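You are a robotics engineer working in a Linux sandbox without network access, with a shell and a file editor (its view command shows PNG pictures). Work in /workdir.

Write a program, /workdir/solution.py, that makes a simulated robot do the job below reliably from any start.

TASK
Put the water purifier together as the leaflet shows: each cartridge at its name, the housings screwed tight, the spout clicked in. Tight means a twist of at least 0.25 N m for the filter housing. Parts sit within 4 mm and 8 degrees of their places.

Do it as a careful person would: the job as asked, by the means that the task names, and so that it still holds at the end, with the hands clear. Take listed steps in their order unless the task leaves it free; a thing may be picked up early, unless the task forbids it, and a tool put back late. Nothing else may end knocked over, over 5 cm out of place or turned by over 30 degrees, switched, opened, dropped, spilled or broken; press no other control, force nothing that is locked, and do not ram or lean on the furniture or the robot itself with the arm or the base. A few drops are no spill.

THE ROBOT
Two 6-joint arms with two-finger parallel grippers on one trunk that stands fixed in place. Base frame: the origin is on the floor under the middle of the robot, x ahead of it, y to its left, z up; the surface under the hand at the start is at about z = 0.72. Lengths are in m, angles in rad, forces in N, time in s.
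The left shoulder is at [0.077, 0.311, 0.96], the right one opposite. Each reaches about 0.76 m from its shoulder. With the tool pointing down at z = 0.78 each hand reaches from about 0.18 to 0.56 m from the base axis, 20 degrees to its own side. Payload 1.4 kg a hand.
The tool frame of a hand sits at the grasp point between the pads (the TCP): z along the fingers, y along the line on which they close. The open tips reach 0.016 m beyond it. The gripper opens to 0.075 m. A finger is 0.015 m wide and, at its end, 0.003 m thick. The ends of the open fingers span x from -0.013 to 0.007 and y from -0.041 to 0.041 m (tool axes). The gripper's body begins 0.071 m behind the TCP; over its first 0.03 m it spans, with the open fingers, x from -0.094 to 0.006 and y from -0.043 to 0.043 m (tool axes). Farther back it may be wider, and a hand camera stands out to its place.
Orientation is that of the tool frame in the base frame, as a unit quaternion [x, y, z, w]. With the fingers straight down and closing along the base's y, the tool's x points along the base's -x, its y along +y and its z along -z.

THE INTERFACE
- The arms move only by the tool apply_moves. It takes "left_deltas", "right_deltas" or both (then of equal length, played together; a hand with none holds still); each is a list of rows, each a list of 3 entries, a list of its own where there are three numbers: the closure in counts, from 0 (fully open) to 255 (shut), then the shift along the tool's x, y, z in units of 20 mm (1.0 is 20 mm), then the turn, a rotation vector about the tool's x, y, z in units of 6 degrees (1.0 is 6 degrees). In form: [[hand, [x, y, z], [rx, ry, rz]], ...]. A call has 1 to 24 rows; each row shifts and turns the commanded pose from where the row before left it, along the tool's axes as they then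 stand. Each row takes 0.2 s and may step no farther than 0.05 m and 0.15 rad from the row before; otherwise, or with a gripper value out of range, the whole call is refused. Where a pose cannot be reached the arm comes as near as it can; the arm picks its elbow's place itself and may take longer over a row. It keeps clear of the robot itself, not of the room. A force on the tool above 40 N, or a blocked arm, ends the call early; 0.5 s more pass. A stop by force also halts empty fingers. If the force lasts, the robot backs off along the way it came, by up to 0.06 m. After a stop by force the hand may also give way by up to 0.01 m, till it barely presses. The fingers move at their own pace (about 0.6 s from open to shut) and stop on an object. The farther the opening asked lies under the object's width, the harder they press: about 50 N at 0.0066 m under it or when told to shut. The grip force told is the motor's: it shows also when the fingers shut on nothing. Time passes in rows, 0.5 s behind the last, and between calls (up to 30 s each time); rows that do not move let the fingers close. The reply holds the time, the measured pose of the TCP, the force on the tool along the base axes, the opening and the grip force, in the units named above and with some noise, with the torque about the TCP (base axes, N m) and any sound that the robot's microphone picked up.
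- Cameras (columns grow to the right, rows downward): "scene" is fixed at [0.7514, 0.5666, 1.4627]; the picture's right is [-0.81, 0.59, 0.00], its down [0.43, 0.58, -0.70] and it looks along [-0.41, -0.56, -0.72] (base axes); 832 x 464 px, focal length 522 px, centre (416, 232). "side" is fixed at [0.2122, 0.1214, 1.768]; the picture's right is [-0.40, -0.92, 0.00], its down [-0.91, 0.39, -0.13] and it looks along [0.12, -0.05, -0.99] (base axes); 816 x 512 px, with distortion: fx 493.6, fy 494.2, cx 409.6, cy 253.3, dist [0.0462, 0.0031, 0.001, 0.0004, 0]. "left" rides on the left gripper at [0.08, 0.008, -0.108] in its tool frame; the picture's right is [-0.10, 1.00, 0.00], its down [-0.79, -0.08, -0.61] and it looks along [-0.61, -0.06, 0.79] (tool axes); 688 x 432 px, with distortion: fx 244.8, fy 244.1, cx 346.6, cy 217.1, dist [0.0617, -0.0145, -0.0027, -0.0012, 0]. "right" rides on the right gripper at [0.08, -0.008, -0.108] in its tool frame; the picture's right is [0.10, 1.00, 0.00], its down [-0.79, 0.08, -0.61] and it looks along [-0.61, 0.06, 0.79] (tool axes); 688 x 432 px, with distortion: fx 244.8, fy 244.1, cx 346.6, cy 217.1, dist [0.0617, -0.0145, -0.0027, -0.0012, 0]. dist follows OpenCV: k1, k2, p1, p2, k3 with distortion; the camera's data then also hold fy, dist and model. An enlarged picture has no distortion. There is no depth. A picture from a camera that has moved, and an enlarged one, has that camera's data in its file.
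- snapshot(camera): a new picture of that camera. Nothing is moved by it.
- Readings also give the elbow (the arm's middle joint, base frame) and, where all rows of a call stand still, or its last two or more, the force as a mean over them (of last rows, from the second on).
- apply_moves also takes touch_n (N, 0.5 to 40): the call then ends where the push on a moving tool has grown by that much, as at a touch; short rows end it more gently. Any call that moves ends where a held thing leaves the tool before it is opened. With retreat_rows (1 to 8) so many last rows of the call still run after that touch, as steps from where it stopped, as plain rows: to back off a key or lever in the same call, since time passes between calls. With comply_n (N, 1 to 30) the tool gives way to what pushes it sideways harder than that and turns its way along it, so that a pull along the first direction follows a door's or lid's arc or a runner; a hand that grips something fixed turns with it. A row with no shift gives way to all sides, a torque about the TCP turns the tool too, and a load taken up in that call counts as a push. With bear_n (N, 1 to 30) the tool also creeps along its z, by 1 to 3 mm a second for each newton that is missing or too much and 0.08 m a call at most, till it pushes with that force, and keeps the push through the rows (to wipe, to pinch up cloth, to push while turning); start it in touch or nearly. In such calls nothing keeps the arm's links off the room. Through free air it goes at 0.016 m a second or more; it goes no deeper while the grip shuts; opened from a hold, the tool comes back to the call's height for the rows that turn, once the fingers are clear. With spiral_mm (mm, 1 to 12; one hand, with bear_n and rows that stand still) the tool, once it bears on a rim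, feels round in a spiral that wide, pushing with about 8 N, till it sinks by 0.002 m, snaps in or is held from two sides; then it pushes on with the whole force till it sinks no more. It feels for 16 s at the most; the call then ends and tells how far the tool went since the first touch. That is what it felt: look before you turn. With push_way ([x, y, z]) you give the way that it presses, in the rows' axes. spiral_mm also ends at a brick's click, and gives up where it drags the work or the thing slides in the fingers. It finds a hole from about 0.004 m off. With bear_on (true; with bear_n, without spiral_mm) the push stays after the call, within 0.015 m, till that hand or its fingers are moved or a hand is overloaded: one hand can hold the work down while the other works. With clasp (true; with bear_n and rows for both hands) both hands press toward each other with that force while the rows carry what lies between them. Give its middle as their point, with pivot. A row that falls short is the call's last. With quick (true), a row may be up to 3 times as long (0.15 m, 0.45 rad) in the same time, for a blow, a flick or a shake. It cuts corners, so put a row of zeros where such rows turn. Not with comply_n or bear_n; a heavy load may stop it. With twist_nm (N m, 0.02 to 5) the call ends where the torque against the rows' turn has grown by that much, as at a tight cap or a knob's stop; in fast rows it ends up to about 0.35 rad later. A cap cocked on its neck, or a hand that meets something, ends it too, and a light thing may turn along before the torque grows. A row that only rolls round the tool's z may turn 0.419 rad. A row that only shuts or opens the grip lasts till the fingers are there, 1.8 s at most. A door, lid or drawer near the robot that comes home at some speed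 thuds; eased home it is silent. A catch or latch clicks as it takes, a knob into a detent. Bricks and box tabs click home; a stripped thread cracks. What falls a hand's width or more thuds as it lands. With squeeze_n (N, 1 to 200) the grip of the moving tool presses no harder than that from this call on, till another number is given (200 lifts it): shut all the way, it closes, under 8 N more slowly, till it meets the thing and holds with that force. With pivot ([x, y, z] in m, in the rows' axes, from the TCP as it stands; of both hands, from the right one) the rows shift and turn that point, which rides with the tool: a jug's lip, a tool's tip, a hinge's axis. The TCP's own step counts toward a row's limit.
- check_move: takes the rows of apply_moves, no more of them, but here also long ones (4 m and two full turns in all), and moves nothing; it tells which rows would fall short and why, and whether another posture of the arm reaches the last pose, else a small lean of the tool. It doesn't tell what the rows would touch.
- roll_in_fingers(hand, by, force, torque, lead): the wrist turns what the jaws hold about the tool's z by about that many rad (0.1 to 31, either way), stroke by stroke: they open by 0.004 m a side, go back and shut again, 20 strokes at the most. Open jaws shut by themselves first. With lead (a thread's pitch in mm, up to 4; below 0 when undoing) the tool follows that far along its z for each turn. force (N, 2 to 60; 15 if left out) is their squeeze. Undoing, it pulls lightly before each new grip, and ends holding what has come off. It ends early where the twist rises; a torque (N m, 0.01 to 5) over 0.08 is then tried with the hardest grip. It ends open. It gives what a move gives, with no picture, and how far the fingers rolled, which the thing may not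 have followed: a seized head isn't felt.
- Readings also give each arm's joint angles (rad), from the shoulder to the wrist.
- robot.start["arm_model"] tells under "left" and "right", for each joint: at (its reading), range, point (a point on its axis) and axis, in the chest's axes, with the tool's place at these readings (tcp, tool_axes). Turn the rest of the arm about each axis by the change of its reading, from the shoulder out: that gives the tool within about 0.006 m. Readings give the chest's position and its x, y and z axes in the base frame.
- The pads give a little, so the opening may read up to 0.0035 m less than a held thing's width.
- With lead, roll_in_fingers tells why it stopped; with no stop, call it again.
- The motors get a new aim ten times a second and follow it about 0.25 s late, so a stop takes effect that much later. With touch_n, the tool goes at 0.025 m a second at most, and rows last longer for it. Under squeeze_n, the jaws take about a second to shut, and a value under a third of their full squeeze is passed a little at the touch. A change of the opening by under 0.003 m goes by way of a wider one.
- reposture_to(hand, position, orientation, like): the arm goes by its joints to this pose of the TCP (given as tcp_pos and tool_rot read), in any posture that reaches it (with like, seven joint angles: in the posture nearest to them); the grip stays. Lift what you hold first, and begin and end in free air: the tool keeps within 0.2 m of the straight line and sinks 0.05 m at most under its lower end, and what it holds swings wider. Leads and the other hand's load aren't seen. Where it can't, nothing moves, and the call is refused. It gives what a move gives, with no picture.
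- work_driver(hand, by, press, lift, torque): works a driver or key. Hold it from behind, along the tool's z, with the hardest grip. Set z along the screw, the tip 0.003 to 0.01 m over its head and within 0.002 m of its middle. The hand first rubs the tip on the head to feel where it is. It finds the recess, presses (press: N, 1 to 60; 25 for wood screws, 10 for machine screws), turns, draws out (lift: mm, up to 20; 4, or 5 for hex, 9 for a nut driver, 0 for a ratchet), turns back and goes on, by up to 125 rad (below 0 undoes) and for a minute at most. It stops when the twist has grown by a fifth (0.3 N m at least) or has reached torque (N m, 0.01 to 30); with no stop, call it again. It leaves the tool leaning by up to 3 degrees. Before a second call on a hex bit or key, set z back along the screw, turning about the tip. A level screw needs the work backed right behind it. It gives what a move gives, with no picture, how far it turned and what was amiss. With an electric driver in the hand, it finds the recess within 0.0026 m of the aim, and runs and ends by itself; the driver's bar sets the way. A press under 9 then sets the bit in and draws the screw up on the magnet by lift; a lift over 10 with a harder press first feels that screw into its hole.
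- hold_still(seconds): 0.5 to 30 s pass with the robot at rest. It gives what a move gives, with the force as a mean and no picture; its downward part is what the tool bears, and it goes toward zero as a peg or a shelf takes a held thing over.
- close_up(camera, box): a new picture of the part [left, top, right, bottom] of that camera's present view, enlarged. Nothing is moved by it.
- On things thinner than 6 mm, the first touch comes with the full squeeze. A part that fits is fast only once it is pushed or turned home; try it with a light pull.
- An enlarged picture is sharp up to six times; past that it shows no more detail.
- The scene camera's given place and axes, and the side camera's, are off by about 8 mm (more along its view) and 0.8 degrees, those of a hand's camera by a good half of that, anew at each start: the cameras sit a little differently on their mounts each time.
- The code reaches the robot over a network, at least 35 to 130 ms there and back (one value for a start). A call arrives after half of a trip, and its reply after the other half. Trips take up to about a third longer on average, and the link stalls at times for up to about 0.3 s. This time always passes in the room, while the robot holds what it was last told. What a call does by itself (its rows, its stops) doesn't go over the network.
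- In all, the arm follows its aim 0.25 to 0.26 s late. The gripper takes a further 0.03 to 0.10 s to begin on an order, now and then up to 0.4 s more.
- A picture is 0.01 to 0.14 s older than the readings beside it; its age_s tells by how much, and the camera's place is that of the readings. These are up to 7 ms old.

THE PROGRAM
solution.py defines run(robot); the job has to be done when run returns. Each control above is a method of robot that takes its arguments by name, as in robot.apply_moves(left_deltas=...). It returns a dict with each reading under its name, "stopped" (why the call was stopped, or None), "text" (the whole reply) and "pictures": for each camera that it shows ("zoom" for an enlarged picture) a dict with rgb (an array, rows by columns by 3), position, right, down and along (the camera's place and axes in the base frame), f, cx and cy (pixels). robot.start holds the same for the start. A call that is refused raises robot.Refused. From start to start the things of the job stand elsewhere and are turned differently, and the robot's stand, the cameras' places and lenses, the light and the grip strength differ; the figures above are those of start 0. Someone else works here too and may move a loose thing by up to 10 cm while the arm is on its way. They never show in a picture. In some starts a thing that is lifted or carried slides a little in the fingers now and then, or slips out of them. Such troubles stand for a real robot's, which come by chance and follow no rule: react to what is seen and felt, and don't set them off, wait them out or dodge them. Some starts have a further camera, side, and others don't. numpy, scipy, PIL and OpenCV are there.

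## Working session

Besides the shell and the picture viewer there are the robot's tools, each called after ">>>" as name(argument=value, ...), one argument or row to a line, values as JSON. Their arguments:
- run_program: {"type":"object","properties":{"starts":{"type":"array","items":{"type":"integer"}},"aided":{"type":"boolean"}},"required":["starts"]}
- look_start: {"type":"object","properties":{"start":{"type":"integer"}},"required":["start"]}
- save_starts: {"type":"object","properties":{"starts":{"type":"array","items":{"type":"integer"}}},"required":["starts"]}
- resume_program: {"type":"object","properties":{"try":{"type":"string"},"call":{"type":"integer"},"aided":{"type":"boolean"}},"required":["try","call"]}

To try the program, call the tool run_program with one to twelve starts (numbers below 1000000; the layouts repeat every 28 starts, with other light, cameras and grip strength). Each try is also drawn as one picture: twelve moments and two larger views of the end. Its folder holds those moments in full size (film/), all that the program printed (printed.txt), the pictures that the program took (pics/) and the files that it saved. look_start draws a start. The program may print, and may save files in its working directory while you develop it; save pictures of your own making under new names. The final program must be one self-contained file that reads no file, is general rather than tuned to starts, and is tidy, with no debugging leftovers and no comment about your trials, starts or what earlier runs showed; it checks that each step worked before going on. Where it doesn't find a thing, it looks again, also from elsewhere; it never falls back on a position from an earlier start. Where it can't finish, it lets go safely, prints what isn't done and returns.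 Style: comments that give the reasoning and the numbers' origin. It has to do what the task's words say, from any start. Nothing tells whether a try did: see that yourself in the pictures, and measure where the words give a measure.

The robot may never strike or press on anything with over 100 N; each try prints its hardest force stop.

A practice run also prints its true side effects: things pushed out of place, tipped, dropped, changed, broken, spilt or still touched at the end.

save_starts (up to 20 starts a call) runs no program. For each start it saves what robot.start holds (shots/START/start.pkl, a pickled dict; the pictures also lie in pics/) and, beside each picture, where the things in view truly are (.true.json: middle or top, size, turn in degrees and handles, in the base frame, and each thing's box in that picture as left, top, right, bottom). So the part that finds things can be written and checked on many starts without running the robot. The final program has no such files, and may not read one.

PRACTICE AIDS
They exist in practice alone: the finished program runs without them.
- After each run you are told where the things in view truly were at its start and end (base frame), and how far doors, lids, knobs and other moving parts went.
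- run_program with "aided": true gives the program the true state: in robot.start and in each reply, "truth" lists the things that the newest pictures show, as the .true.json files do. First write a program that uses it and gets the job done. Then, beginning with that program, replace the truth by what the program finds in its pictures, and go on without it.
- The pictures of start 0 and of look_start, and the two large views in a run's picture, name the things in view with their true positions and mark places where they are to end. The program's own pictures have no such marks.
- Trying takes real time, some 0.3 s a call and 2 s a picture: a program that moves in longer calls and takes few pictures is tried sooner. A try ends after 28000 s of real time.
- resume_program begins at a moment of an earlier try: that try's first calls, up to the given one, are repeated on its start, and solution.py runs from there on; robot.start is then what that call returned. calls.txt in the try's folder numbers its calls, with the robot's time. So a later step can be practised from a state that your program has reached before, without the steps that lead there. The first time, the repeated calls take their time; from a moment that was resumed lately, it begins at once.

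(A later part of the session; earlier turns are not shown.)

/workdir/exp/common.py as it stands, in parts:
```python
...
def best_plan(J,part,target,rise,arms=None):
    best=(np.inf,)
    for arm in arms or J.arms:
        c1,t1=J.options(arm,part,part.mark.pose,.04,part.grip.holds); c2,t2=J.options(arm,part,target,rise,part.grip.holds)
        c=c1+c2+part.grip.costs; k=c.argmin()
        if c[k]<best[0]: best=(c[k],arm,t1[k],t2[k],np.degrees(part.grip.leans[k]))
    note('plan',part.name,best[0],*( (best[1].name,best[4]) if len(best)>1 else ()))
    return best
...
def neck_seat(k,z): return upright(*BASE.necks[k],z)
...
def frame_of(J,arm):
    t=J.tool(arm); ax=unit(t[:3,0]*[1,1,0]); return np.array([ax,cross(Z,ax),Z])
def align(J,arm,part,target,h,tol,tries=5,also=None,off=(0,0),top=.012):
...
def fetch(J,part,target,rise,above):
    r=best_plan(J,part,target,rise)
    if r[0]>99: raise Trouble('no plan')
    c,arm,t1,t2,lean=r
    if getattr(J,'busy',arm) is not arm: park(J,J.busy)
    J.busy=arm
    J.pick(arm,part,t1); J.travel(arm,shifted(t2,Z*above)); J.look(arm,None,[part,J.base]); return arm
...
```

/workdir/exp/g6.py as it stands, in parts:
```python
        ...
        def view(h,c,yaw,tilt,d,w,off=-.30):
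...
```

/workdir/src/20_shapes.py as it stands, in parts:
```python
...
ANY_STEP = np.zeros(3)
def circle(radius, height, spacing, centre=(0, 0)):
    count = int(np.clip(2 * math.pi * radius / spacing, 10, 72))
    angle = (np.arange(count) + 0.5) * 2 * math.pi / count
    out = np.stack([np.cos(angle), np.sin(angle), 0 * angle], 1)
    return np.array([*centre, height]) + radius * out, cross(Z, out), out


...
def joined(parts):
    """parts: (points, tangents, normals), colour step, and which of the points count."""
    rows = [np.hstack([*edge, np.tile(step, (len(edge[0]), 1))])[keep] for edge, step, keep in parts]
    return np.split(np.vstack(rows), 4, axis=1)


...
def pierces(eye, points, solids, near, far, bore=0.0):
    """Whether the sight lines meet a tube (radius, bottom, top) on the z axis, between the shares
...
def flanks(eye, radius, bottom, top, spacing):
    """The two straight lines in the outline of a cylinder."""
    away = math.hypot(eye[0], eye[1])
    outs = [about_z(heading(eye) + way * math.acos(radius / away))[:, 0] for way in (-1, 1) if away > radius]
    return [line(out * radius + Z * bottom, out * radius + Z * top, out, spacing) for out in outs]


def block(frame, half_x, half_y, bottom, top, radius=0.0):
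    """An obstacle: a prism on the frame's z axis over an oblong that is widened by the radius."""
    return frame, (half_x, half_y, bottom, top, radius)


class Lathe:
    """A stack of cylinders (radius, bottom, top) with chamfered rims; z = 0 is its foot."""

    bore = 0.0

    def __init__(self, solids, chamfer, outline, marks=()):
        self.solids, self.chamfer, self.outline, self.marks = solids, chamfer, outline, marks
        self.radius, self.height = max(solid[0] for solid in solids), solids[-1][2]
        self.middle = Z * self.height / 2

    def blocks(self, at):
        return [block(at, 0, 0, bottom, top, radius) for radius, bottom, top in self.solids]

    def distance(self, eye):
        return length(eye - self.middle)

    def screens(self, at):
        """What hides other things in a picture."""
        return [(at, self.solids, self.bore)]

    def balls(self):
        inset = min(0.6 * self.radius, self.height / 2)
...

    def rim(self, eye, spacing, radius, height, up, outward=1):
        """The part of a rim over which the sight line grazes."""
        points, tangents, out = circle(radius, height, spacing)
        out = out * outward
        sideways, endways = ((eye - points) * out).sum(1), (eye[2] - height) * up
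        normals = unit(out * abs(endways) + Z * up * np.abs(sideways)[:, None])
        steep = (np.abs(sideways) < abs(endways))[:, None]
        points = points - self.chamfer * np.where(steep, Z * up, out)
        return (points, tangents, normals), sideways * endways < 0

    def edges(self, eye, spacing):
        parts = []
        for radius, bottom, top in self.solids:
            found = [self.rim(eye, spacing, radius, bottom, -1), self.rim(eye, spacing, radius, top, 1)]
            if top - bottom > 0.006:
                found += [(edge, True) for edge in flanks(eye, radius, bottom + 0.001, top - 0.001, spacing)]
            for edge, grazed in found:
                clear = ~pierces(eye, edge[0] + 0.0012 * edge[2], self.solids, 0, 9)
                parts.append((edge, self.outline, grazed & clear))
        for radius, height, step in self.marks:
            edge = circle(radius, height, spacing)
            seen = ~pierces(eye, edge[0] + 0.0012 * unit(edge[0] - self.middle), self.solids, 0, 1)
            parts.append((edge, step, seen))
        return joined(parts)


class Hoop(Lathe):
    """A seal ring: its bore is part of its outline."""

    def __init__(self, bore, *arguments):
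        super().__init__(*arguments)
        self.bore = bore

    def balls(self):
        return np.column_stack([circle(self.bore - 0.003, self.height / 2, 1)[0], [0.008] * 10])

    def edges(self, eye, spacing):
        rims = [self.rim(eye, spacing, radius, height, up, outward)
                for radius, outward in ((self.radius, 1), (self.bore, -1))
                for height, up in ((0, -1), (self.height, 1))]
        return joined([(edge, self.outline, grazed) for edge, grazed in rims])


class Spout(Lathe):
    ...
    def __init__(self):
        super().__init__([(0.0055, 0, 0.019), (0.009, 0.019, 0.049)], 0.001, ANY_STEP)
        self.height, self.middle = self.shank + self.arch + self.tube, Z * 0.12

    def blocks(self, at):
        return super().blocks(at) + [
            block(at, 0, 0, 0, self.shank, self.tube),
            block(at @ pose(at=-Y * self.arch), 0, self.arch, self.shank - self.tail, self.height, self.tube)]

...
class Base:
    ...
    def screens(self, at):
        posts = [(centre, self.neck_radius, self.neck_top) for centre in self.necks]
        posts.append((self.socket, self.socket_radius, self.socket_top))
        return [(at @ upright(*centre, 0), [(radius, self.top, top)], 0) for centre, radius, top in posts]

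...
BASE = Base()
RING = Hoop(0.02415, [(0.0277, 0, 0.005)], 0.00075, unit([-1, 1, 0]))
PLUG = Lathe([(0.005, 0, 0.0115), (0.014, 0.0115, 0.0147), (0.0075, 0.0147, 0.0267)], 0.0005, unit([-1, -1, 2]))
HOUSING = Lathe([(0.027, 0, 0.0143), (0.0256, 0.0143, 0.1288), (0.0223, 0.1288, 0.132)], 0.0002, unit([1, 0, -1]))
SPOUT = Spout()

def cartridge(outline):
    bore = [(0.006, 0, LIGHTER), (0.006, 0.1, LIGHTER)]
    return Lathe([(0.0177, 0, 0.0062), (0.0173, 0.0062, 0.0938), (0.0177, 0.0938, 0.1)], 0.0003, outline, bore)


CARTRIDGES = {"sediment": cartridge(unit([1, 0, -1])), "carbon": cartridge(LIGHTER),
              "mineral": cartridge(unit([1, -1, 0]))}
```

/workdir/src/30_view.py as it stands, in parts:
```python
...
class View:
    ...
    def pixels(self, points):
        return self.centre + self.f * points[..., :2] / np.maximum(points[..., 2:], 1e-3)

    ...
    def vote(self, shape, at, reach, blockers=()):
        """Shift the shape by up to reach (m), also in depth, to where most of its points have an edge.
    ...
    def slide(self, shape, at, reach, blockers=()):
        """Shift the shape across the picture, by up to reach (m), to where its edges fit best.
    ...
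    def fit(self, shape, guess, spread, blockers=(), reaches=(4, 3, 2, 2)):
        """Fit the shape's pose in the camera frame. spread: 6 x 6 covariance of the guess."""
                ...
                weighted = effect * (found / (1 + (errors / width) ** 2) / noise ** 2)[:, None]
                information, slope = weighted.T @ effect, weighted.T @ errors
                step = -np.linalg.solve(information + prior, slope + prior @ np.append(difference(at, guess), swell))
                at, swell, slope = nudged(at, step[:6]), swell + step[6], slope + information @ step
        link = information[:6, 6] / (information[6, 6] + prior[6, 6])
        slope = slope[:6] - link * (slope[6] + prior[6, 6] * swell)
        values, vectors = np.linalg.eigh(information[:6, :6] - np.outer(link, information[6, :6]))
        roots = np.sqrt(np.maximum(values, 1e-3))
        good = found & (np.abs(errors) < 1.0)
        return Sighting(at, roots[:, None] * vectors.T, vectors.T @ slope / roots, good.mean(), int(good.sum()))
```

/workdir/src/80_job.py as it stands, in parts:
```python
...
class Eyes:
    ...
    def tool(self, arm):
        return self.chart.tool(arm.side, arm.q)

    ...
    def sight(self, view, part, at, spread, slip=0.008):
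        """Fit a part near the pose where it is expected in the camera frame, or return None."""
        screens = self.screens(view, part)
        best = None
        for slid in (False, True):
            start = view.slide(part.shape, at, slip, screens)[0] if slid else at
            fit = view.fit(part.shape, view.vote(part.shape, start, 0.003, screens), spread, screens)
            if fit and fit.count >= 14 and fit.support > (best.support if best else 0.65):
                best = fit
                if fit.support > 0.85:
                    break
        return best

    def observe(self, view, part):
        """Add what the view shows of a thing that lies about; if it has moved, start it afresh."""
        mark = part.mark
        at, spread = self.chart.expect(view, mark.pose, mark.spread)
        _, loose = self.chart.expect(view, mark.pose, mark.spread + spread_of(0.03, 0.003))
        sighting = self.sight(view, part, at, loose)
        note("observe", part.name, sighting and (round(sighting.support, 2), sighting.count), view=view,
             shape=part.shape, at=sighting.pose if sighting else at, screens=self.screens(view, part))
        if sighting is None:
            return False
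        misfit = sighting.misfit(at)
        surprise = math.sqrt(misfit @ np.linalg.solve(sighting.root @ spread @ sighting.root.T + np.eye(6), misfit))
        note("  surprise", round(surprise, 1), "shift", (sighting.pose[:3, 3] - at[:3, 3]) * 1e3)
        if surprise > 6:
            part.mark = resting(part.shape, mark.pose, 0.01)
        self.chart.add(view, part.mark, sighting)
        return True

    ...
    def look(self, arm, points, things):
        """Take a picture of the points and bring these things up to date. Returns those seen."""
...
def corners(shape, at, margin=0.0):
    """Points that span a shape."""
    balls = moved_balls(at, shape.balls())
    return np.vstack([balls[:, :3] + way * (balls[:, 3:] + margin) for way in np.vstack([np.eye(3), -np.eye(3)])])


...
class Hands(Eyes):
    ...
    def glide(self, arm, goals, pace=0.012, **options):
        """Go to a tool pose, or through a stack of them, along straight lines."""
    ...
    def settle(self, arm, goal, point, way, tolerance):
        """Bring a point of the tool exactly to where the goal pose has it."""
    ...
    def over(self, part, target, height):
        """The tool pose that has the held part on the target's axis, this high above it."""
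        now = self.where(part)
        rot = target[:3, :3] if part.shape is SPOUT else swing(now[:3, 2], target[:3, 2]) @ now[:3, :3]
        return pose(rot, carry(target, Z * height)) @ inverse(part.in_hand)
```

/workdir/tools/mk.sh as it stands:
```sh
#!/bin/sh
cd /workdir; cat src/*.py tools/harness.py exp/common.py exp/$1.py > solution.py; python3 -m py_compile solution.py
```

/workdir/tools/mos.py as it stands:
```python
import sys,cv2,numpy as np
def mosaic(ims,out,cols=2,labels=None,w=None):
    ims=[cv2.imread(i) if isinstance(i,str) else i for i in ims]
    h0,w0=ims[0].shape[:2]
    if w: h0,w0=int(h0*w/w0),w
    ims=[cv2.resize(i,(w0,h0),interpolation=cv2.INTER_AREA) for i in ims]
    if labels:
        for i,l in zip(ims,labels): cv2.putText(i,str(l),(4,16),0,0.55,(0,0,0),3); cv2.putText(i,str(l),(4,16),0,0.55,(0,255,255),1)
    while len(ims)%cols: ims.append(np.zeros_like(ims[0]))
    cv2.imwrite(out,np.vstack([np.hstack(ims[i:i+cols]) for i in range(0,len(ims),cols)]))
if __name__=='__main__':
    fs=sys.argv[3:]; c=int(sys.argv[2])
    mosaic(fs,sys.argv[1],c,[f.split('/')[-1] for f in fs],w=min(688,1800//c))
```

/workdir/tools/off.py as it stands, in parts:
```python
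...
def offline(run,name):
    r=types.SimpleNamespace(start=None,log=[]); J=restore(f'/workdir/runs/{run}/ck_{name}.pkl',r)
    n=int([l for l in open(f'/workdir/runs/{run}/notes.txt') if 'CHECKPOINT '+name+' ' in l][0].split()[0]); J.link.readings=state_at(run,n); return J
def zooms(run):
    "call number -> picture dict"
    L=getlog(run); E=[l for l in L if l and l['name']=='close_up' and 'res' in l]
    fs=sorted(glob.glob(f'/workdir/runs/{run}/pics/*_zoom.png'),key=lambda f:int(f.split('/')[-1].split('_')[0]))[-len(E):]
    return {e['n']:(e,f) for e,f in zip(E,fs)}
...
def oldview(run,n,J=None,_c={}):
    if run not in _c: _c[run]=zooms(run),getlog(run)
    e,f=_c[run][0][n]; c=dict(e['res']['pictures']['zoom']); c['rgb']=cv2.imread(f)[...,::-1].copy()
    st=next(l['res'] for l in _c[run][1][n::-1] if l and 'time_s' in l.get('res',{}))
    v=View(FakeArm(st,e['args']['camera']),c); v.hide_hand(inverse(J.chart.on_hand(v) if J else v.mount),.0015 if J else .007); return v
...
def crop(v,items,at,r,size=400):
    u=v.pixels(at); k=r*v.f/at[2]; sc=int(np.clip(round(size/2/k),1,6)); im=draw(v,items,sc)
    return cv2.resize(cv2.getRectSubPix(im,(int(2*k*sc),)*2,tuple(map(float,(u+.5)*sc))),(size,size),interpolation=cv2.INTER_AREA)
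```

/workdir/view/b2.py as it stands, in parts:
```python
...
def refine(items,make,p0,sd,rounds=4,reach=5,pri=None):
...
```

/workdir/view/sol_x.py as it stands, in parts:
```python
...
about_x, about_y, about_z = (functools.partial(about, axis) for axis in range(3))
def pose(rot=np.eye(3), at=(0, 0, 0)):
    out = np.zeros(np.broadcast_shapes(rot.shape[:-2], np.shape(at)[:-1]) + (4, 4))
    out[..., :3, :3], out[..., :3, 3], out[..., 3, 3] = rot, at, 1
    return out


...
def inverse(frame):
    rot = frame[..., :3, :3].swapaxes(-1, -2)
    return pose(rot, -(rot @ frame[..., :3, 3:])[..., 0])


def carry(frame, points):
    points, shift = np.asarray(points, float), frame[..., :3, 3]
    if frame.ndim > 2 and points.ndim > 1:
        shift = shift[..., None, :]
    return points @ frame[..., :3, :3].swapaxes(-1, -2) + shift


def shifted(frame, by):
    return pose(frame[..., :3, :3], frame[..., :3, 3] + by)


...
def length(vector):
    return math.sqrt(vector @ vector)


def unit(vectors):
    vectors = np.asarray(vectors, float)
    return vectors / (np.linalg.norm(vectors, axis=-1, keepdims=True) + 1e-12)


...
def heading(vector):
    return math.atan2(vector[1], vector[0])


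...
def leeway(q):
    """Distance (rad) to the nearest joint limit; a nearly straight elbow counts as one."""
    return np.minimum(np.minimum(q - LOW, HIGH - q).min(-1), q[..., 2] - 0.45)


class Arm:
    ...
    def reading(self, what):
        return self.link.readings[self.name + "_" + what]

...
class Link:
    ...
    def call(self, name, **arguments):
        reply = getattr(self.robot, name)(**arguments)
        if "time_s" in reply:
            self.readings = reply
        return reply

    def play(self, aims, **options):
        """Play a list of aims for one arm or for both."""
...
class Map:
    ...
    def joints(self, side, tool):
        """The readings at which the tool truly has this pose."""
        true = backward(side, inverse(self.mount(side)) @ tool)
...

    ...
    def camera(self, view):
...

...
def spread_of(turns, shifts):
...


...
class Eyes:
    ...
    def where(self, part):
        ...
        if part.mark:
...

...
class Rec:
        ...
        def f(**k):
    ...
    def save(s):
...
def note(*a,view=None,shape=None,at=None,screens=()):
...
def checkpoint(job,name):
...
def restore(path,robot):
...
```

View /workdir/view/m.png

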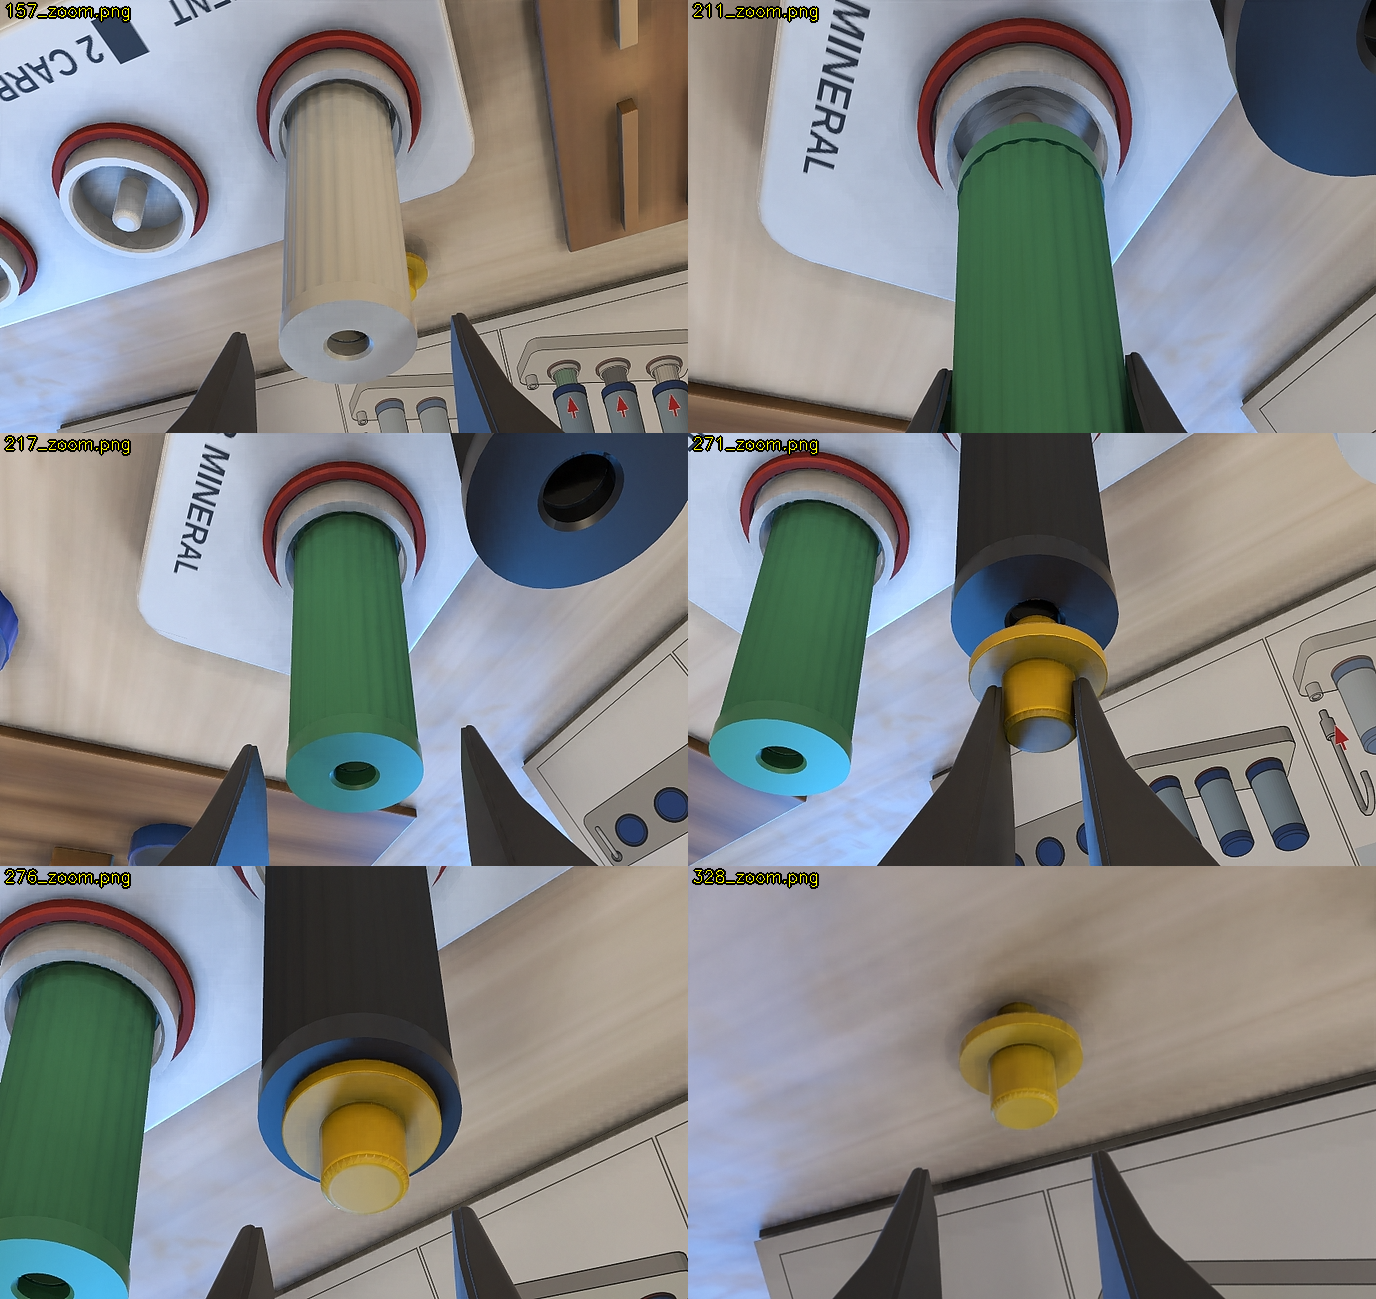

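```bash
cd /workdir && export OMP_NUM_THREADS=1 && python3 - <<'E'
s=open('src/20_shapes.py').read()
a=s.index('class Lathe:'); b=s.index('    def blocks(self, at):\n        return [block(at, 0, 0, bottom')
s=s[:a]+'''class Lathe:
    """A stack of cylinders (radius, bottom, top) with chamfered rims; z = 0 is its foot.

    outline is the colour step across its outline; marks are circles (radius, height) drawn on it.
    """

    bore = 0.0

    def __init__(self, solids, chamfers, outline, marks=()):
        self.solids, self.chamfers, self.outline, self.marks = solids, chamfers, outline, marks
        self.radius, self.height = max(solid[0] for solid in solids), solids[-1][2]
        self.middle = Z * self.height / 2

'''+s[b:]
a=s.index('    def rim(self'); b=s.index('class Hoop')
s=s[:a]+'''    def edges(self, eye, spacing):
        parts = []
        for (radius, bottom, top), chamfer in zip(self.solids, self.chamfers):
            found = [rim(eye, spacing, radius, height, chamfer, up) for height, up in ((bottom, -1), (top, 1))
                     if (radius, height) not in self.marks]
            if top - bottom > 0.005:
                found += [(edge, True) for edge in flanks(eye, radius, bottom + 0.001, top - 0.001, spacing)]
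            for edge, grazed in found:
                clear = ~pierces(eye, edge[0] + 0.0012 * edge[2], self.solids, 0, 9)
                parts.append((edge, self.outline, grazed & clear))
        for radius, height in self.marks:
            edge = circle(radius, height, spacing)
            off = 0.0003 * edge[2] + Z * 0.0003 * np.sign(height - self.middle[2])
            parts.append((edge, ANY_STEP, ~pierces(eye, edge[0] + off, self.solids, 0, 1)))
        return joined(parts)


'''+s[b:]
s=s.replace('''def block(frame''','''def rim(eye, spacing, radius, height, chamfer, up, outward=1):
    """A cylinder's rim, and the part of it over which the sight line grazes."""
    points, tangents, out = circle(radius, height, spacing)
    out = out * outward
    sideways, endways = ((eye - points) * out).sum(1), (eye[2] - height) * up
    normals = unit(out * abs(endways) + Z * up * np.abs(sideways)[:, None])
    steep = (np.abs(sideways) < abs(endways))[:, None]
    return (points - chamfer * np.where(steep, Z * up, out), tangents, normals), sideways * endways < 0


def block(frame''')
s=s.replace("[self.rim(eye, spacing, radius, height, up, outward)","[rim(eye, spacing, radius, height, self.chamfers[0], up, outward)")
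s=s.replace("(0.009, 0.019, 0.049)], 0.001,","(0.009, 0.019, 0.049)], [0.001, 0.001],").replace("0.005)], 0.00075,","0.005)], [0.00075],").replace("0.0267)], 0.0005,","0.0267)], [0.001, 0.0005, 0.001],").replace("0.132)], 0.0002,","0.132)], [0.0002] * 3,")
a=s.index('def cartridge(outline)'); b=s.index('CARTRIDGES =')
s=s[:a]+'''def cartridge(outline, cap=0.0177, body=0.0173, deep=0.0062, bore=0.006):
    """Its end caps are glossy and mirror the room, so no colour step is expected at their rims."""
    marks = [(cap, 0), (cap, deep), (cap, 0.1 - deep), (cap, 0.1), (bore, 0), (bore, 0.1)]
    return Lathe([(cap, 0, deep), (body, deep, 0.1 - deep), (cap, 0.1 - deep, 0.1)], [0] * 3, outline, marks)


'''+s[b:]
s=s.replace('"sediment": cartridge(unit([1, 0, -1]))','"sediment": cartridge(ANY_STEP)')
open('src/20_shapes.py','w').write(s)
s=open('src/30_view.py').read()
s=s.replace("good = found & (np.abs(errors) < 1.0)","good = found & (np.abs(errors) < np.maximum(1.0, 0.00022 * self.f / points[:, 2]))")
open('src/30_view.py','w').write(s)
E
cat > view/c2.py <<'E'
exec(open('/workdir/view/b2.py').read().split("if __name__")[0])
def lock(v,shape,at,sc=(),slip=.008):
    at=v.slide(shape,at,slip,sc)[0]; at=v.vote(shape,at,.003,sc); return v.fit(shape,at,spread_of(.02,.005),sc)
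C=[];P=[]
for s in (0,6,8,11):
    run='021_start%d'%s; J=offline(run,'survey'); L=open(f'runs/{run}/notes.txt').read().split('\n'); Zs=zooms(run); last=None
    for l in L:
        w=l.split()
        if len(w)>3 and w[1]=='plan': last=l
        if len(w)>3 and w[1]=='observe' and int(w[0])>17 and last and ('cartridge' in l or 'plug' in l) and w[2] in last:
            last=None; n=int(w[0]); v=oldview(run,n,J); J.chart.play[v.arm.side]*=0; back=inverse(J.chart.camera(v))
            p=min((p for p in J.parts if p.mark and w[2] in p.name),key=lambda p:length(v.pixels(carry(back@p.mark.pose,p.shape.middle))-v.size/2))
            sc=J.screens(v,p); f=lock(v,p.shape,back@p.mark.pose,sc); print(s,n,p.name,f and (round(f.support,2),f.count))
            if f and f.support>.5: (P if p.shape is PLUG else C).append([v,f.pose,sc,p.shape])
def ref(items,make,p0,sd):
    it=[x[:3] for x in items]; sh=refine(it,make,np.array(p0),np.array(sd),5,3)
    return sh,[crop(v,[(sh,at,sc)],carry(at,sh.middle),sh.height*.7,340) for v,at,sc in it]
sh,im1=ref(C,lambda p:cartridge(ANY_STEP,*p),[.0177,.0173,.0062,.006],[5e-4]*4)
sh,im2=ref(P,lambda p:Lathe([(p[0],0,p[1]),(p[2],p[1],p[3]),(p[4],p[3],p[5])],p[6:9],PLUG.outline),[.005,.0115,.014,.0147,.0075,.0267,.001,.0005,.001],[5e-4,5e-4,1e-5,5e-4,5e-4,5e-4,5e-4,3e-4,5e-4])
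ims=(im1[:10]+im2[:5]); ims+=[ims[0]*0]*(15-len(ims)); cv2.imwrite('view/m.png',np.vstack([np.hstack(ims[i:i+5]) for i in (0,5,10)]))
E
python3 view/c2.py
```

```text
0 120 sediment cartridge (np.float64(0.9), 273)
0 142 carbon cartridge (np.float64(0.88), 273)
0 201 mineral cartridge (np.float64(0.88), 279)
0 254 end plug (np.float64(0.82), 67)
0 291 end plug (np.float64(0.72), 71)
0 293 end plug (np.float64(0.0), 0)
6 109 sediment cartridge (np.float64(0.87), 262)
6 135 carbon cartridge (np.float64(0.91), 275)
6 161 mineral cartridge (np.float64(0.92), 285)
6 190 end plug (np.float64(0.89), 75)
6 195 end plug (np.float64(0.74), 73)
6 244 end plug (np.float64(0.75), 73)
8 112 sediment cartridge (np.float64(0.87), 277)
8 114 carbon cartridge (np.float64(0.82), 175)
11 130 sediment cartridge (np.float64(0.89), 270)
11 170 carbon cartridge (np.float64(0.68), 200)
11 199 mineral cartridge (np.float64(0.49), 144)
11 250 end plug (np.float64(0.73), 71)
11 306 end plug (np.float64(0.52), 57)
p [17.79, 17.32, 5.97, 6.19] med 0.32
p [17.87, 17.36, 5.93, 6.33] med 0.19
p [17.91, 17.39, 5.91, 6.39] med 0.17
p [17.93, 17.41, 5.91, 6.42] med 0.17
p [17.94, 17.42, 5.9, 6.43] med 0.16
p [4.94, 11.18, 14.0, 14.52, 7.35, 27.3, 0.71, 0.44, 1.27] med 0.41
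p [4.91, 11.02, 14.0, 14.43, 7.31, 27.48, 0.65, 0.42, 1.29] med 0.25
p [4.91, 10.97, 14.0, 14.34, 7.32, 27.48, 0.64, 0.36, 1.27] med 0.17
p [4.92, 10.96, 14.0, 14.26, 7.33, 27.44, 0.66, 0.31, 1.27] med 0.18
p [4.93, 10.94, 14.0, 14.23, 7.33, 27.43, 0.69, 0.29, 1.27] med 0.17
```

View /workdir/view/m.png

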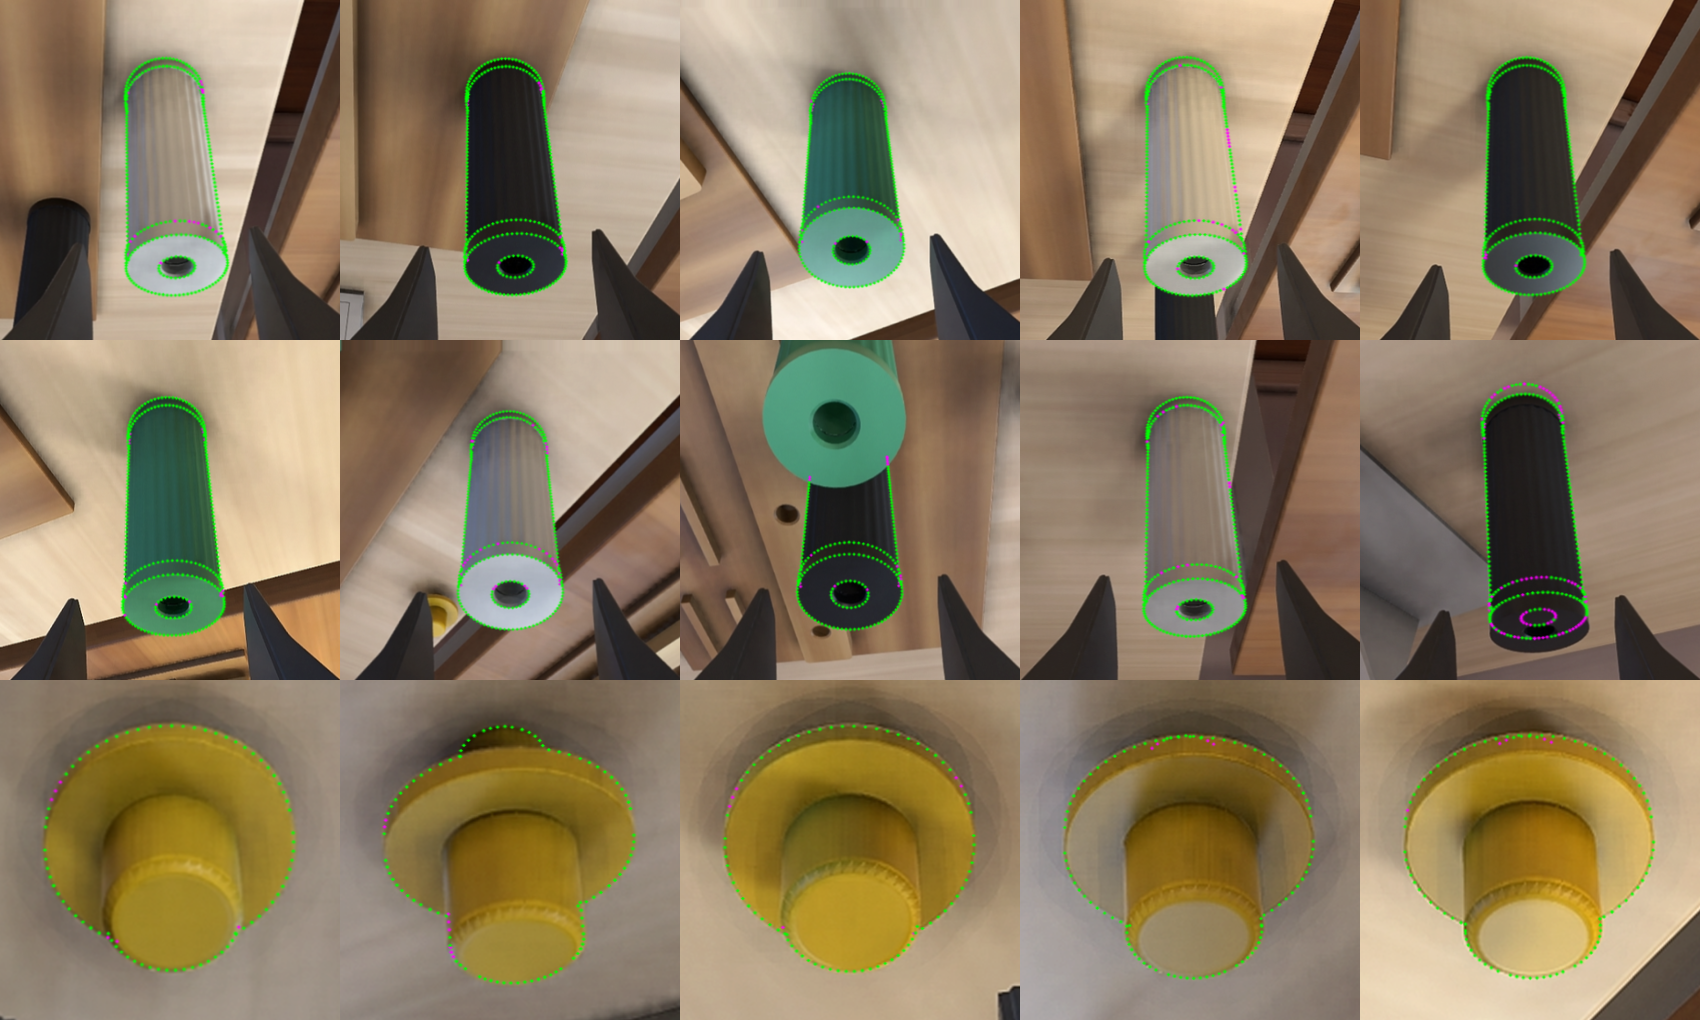

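```bash
cd /workdir && python3 - <<'E'
s=open('src/20_shapes.py').read()
s=s.replace("cap=0.0177, body=0.0173, deep=0.0062, bore=0.006","cap=0.01794, body=0.0174, deep=0.0059, bore=0.0064")
s=s.replace("PLUG = Lathe([(0.005, 0, 0.0115), (0.014, 0.0115, 0.0147), (0.0075, 0.0147, 0.0267)], [0.001, 0.0005, 0.001],","PLUG = Lathe([(0.005, 0, 0.011), (0.014, 0.011, 0.0142), (0.00735, 0.0142, 0.0274)], [0.0007, 0.0003, 0.0013],")
open('src/20_shapes.py','w').write(s)
s=open('src/80_job.py').read()
a=s.index('        best = None\n        for slid'); b=s.index('    def observe(self')
s=s[:a]+'''        best = None
        for attempt in range(3):
            start = at if attempt == 0 else best.pose if attempt == 2 and best else view.slide(
                part.shape, at, slip, screens)[0]
            fit = view.fit(part.shape, view.vote(part.shape, start, (0.003, 0.003, 0.006)[attempt], screens), spread, screens)
            if fit and fit.count >= 14 and fit.support > (best.support if best else 0):
                best = fit
                if fit.support > 0.85:
                    break
        return best if best and best.support > 0.65 else None

'''+s[b:]
open('src/80_job.py','w').write(s)
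E
cat >> exp/common.py <<'E'
def about_axis(at,tool,angles): return pose(at=at)@pose(about_z(np.array(angles)))@shifted(tool,-at)
def tq(J,arm,what):
    t=J.link.readings.get('truth') or []
    note(what,'yaw',np.degrees(heading(J.tool(arm)[:3,1])),'z',J.tool(arm)[2,3]*1e3,'F',np.array(arm.reading('wrist_force')),'T',np.array(arm.reading('torque')),'lag',(arm.aim-arm.q)*1e3,arm.opening)
def truth_of(J,arm,name,near):
    r=J.link.call('snapshot',camera='scene')
    for t in r.get('truth',[]):
        if (name in t['name'] and 'board' not in t['name'] and length(np.array(t['centre'][:2])-near[:2])<.04) or 'base' in t['name']: note('TRUE',t['name'],t['centre'],t['yaw'],t['tilt'],t['foot_top_z'])
E
cat > exp/p6.py <<'E'
def run(robot):
    J=restore('/workdir/runs/021_start6/ck_plugs.pkl',robot); robot=J.link.robot
    try:
        k=2; part=J.parts[10]; entry=lambda:J.base.mark.pose@neck_seat(k,.044)
        for p in J.parts[9:12]: best_plan(J,p,shifted(entry(),-Z*.005),.115)
        arm=fetch(J,part,shifted(entry(),-Z*.005),.115,.125); F=frame_of(J,arm)
        J.look(arm,None,[part,J.base,J.parts[3+k]])
        g=J.over(part,entry(),.108); J.glide(arm,g,.01,rest=2); J.settle(arm,g,part.in_hand[:3,3],Z,.001)
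        J.glide(arm,J.over(part,entry(),.02),.008,rest=2)
        J.look(arm,np.vstack([corners(part.shape,J.where(part),.005),carry(entry(),circle(.04,0,1)[0])]),[part,J.base])
        e=align(J,arm,part,entry,.004,.0004,top=.13)
        checkpoint(J,'hover')
        J.glide(arm,J.over(part,entry(),-.010),.003,rest=2); note('PUSH',e*1e3,F@(J.where(part)[:3,3]-entry()[:3,3])*1e3); tq(J,arm,'down')
        J.look(arm,np.vstack([corners(part.shape,J.where(part),.005),carry(entry(),circle(.04,0,1)[0])]),[part,J.base]); note('IS',F@(J.where(part)[:3,3]-entry()[:3,3])*1e3)
        truth_of(J,arm,'housing',entry()[:3,3]); checkpoint(J,'down')
        A=entry()[:3,3]; an=np.radians(np.arange(-120,121,10)); q=J.chart.joints(arm.side,about_axis(A,J.tool(arm),an)); note('leeway',leeway(q))
        for i in range(3):
            J.glide(arm,about_axis(A,J.tool(arm),np.radians([-7.5,-15])),.01,force=-3*Z); tq(J,arm,'turn')
        truth_of(J,arm,'housing',entry()[:3,3])
    finally: robot.save()
E
tools/mk.sh p6
```

```text
(no output)
```

>>> resume_program(
  try="021_start6",
  call=275,
  aided=true,
)

```text
start 6: the program ran to its end; ended at 467 s after 34 calls; force stops 0; side effects: wf bowl1 is still touched; picture: runs/022_start6/film.png
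truly, at the start (base frame, m): purifier base middle [0.468, 0.067, 0.745], turned -90.0 degrees; seal ring middle [0.377, 0.275, 0.738], turned -89.0 degrees; sediment cartridge middle [0.452, 0.495, 0.77], turned 42.0 degrees; end plug middle [0.247, 0.293, 0.733], turned 101.0 degrees; seal ring middle [0.467, 0.277, 0.738], turned -89.0 degrees; carbon cartridge middle [0.548, 0.506, 0.77], turned 141.0 degrees; end plug middle [0.579, 0.157, 0.733], turned -110.0 degrees; seal ring middle [0.557, 0.279, 0.738], turned -89.0 degrees; mineral cartridge middle [0.269, 0.425, 0.77], turned -68.0 degrees; end plug middle [0.304, 0.516, 0.733], turned -122.0 degrees; filter housing middle [0.244, -0.18, 0.786], turned 117.0 degrees; filter housing middle [0.338, -0.118, 0.786], turned 17.0 degrees; filter housing middle [0.463, -0.28, 0.794], turned 176.0 degrees; purifier spout middle [0.38, -0.334, 0.834], turned -88.0 degrees; cartridge board middle [0.466, 0.341, 0.731], turned -89.0 degrees; housing board middle [0.477, -0.281, 0.736], turned -88.0 degrees
truly, at the end (base frame, m): purifier base middle [0.468, 0.067, 0.745], turned -90.0 degrees; seal ring middle [0.475, 0.165, 0.761], turned -102.0 degrees; sediment cartridge middle [0.477, 0.165, 0.8], turned 6.0 degrees; end plug middle [0.247, 0.293, 0.733], turned 101.0 degrees; seal ring middle [0.475, 0.082, 0.761], turned -123.0 degrees; carbon cartridge middle [0.475, 0.082, 0.8], turned 60.0 degrees; end plug middle [0.592, 0.135, 0.732], turned -106.0 degrees; seal ring middle [0.475, -0.003, 0.752], turned -117.0 degrees; mineral cartridge middle [0.475, -0.002, 0.8], turned 157.0 degrees; end plug middle [0.475, -0.002, 0.852], turned 164.0 degrees; filter housing middle [0.244, -0.18, 0.786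], turned 117.0 degrees; filter housing middle [0.475, -0.003, 0.828], turned -5.0 degrees; filter housing middle [0.463, -0.28, 0.794], turned 176.0 degrees; purifier spout middle [0.38, -0.334, 0.834], turned -88.0 degrees; water purifier leaflet middle [0.738, 0.095, 0.853], turned -90.0 degrees; housing board middle [0.477, -0.281, 0.736], turned -88.0 degrees
```

```bash
cd /workdir; grep -v pulse runs/022_start6/notes.txt | cut -c1-220; ls runs/022_start6/*.jpg; tail -5 runs/022_start6/calls.txt | cut -c1-600; python3 tools/mos.py view/m.png 2 runs/022_start6/fit_*.jpg
```

```text
275 plan housing 0.613 left 30
275 plan housing 0.5433 left 30
275 plan housing 2.858 left 75
275 plan housing 0.5433 left 30
275 travel left 2 [ 0.312 -0.083  0.881]
277 observe housing (0.84 160)
277   surprise 3.5 shift [-1.6  2.4  1.1]
281 settle [-1.3  2.6 -1.5] -> [0.567 0.691 0.04 ] [-0.349  0.13   0.059] 2
282 gripped 0.0505 26.3 [-6.2  2.1  1.4  0.8  0.8  0.1]
283 travel left 2 [ 0.462 -0.     0.989]
285 held housing (0.76 100 [-6.1 -1.8 14.5  1.3  0.5 -1.6])
285 observe base None
286 held housing (0.75 98 [-0.8 -1.6  0.9 -0.4  0.3  0. ])
286 observe base None
286 observe mineral cartridge (0.91 30)
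286   surprise 3.1 shift [ 2.5 -0.   2.7]
290 settle [-2.   1.6  0.7] -> [ 0.2  0.  -1.3] [ 0.393 -0.269 -0.046] 3
292 held housing (0.8 109 [ 1.9  4.5 -3.9  0.5 -0.   0. ])
292 observe base (0.82 45)
292   surprise 3.9 shift [ 0.3 -1.3  1.5]
297 settle [-1.7  2.  -2.7] -> [-0.2  0.1 -1.4] [ 0.19  -0.086  0.058] 4
298 held housing (0.81 112 [-0.304 -0.32   0.549 -0.565 -0.512  0.357])
298 observe base (1 40)
298   surprise 1.5 shift [-0.9  0.6  1.3]
298 ALIGN [ 0.4 -0.4  2.2] tilt [-0.177  0.13 ]
299 settle [ 0.   0.6 -1.8] -> [-0.   0.2 -1.8] [ 0.138  0.073 -0.04 ] 1
300 held housing (0.81 113 [-0.8 -0.6  1.9  0.1  0.2 -0.2])
300 observe base (0.97 38)
300   surprise 1.9 shift [-1.2  0.5  1.6]
300 ALIGN [ 0.4 -0.5  2.3] tilt [-0.125  0.163]
301 settle [ 0.1  0.6 -1.7] -> [-0.2  0.2 -1.6] [ 0.116  0.01  -0.059] 1
302 held housing (0.81 113 [ 0.069 -0.003 -0.143  0.013 -0.034  0.003])
302 observe base (1 39)
302   surprise 1.6 shift [-1.   0.3  1.3]
302 ALIGN [ 0.2 -0.   2.3] tilt [-0.091  0.055]
302 CHECKPOINT hover 302
303 PUSH [ 0.2 -0.   2.3] [ 1.1 -0.4 -2.4]
303 down yaw 43.68 z 866.2 F [0.8 0.3 8.9] T [0.19 0.12 0.02] lag [ -0.7  30.1  39.5 -59.1  -2.5  -0. ] 0.0505
304 held housing (0.83 114 [ 1.1 -0.2 -2.6 -0.1  0.1  0.3])
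304 observe base (1 37)
304   surprise 2.1 shift [-0.8 -0.6  1.4]
304 IS [ 0.6  0.1 -1.9]
305 TRUE purifier base (0.468 0.067 0.745) -90 0 (0.72 0.77)
305 TRUE filter housing (0.475 -0.003 0.828) 38 0 (0.762 0.894)
305 CHECKPOINT down 305
305 leeway [-0.447 -0.39  -0.321 -0.242 -0.228  0.117  0.337  0.512  0.659  0.765  0.839  0.892  0.925  0.938  0.933  0.909  0.866  0.801  0.698  0.561  0.399  0.203 -0.228 -0.228 -0.304]
306 turn yaw 29.34 z 866.5 F [-5.7  3.2  2.5] T [0.06 0.04 0.13] lag [ -7.4  45.3 -10.2  41.  -16.  -26.8] 0.0505
307 turn yaw 14.86 z 866.4 F [-7.8  1.8  3.2] T [ 0.09 -0.12  0.11] lag [-10.4  43.8  -6.4  34.1 -13.7 -25.1] 0.0504
308 turn yaw 0.7055 z 866.3 F [-6.4  1.9  2.3] T [0.17 0.01 0.12] lag [-11.2  49.5 -18.1  40.7 -11.8 -33.2] 0.0504
309 TRUE purifier base (0.468 0.067 0.745) -90 0 (0.72 0.77)
309 TRUE filter housing (0.475 -0.003 0.828) -5 0 (0.762 0.894)
309 wall 168 robot 154
runs/022_start6/fit_0277.jpg
runs/022_start6/fit_0285.jpg
runs/022_start6/fit_0286.jpg
runs/022_start6/fit_0292.jpg
runs/022_start6/fit_0298.jpg
runs/022_start6/fit_0300.jpg
runs/022_start6/fit_0302.jpg
runs/022_start6/fit_0304.jpg
305 459.5 s snapshot
306 462.0 s apply_moves
307 464.4 s apply_moves
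308 466.9 s apply_moves
309 467.0 s snapshot
```

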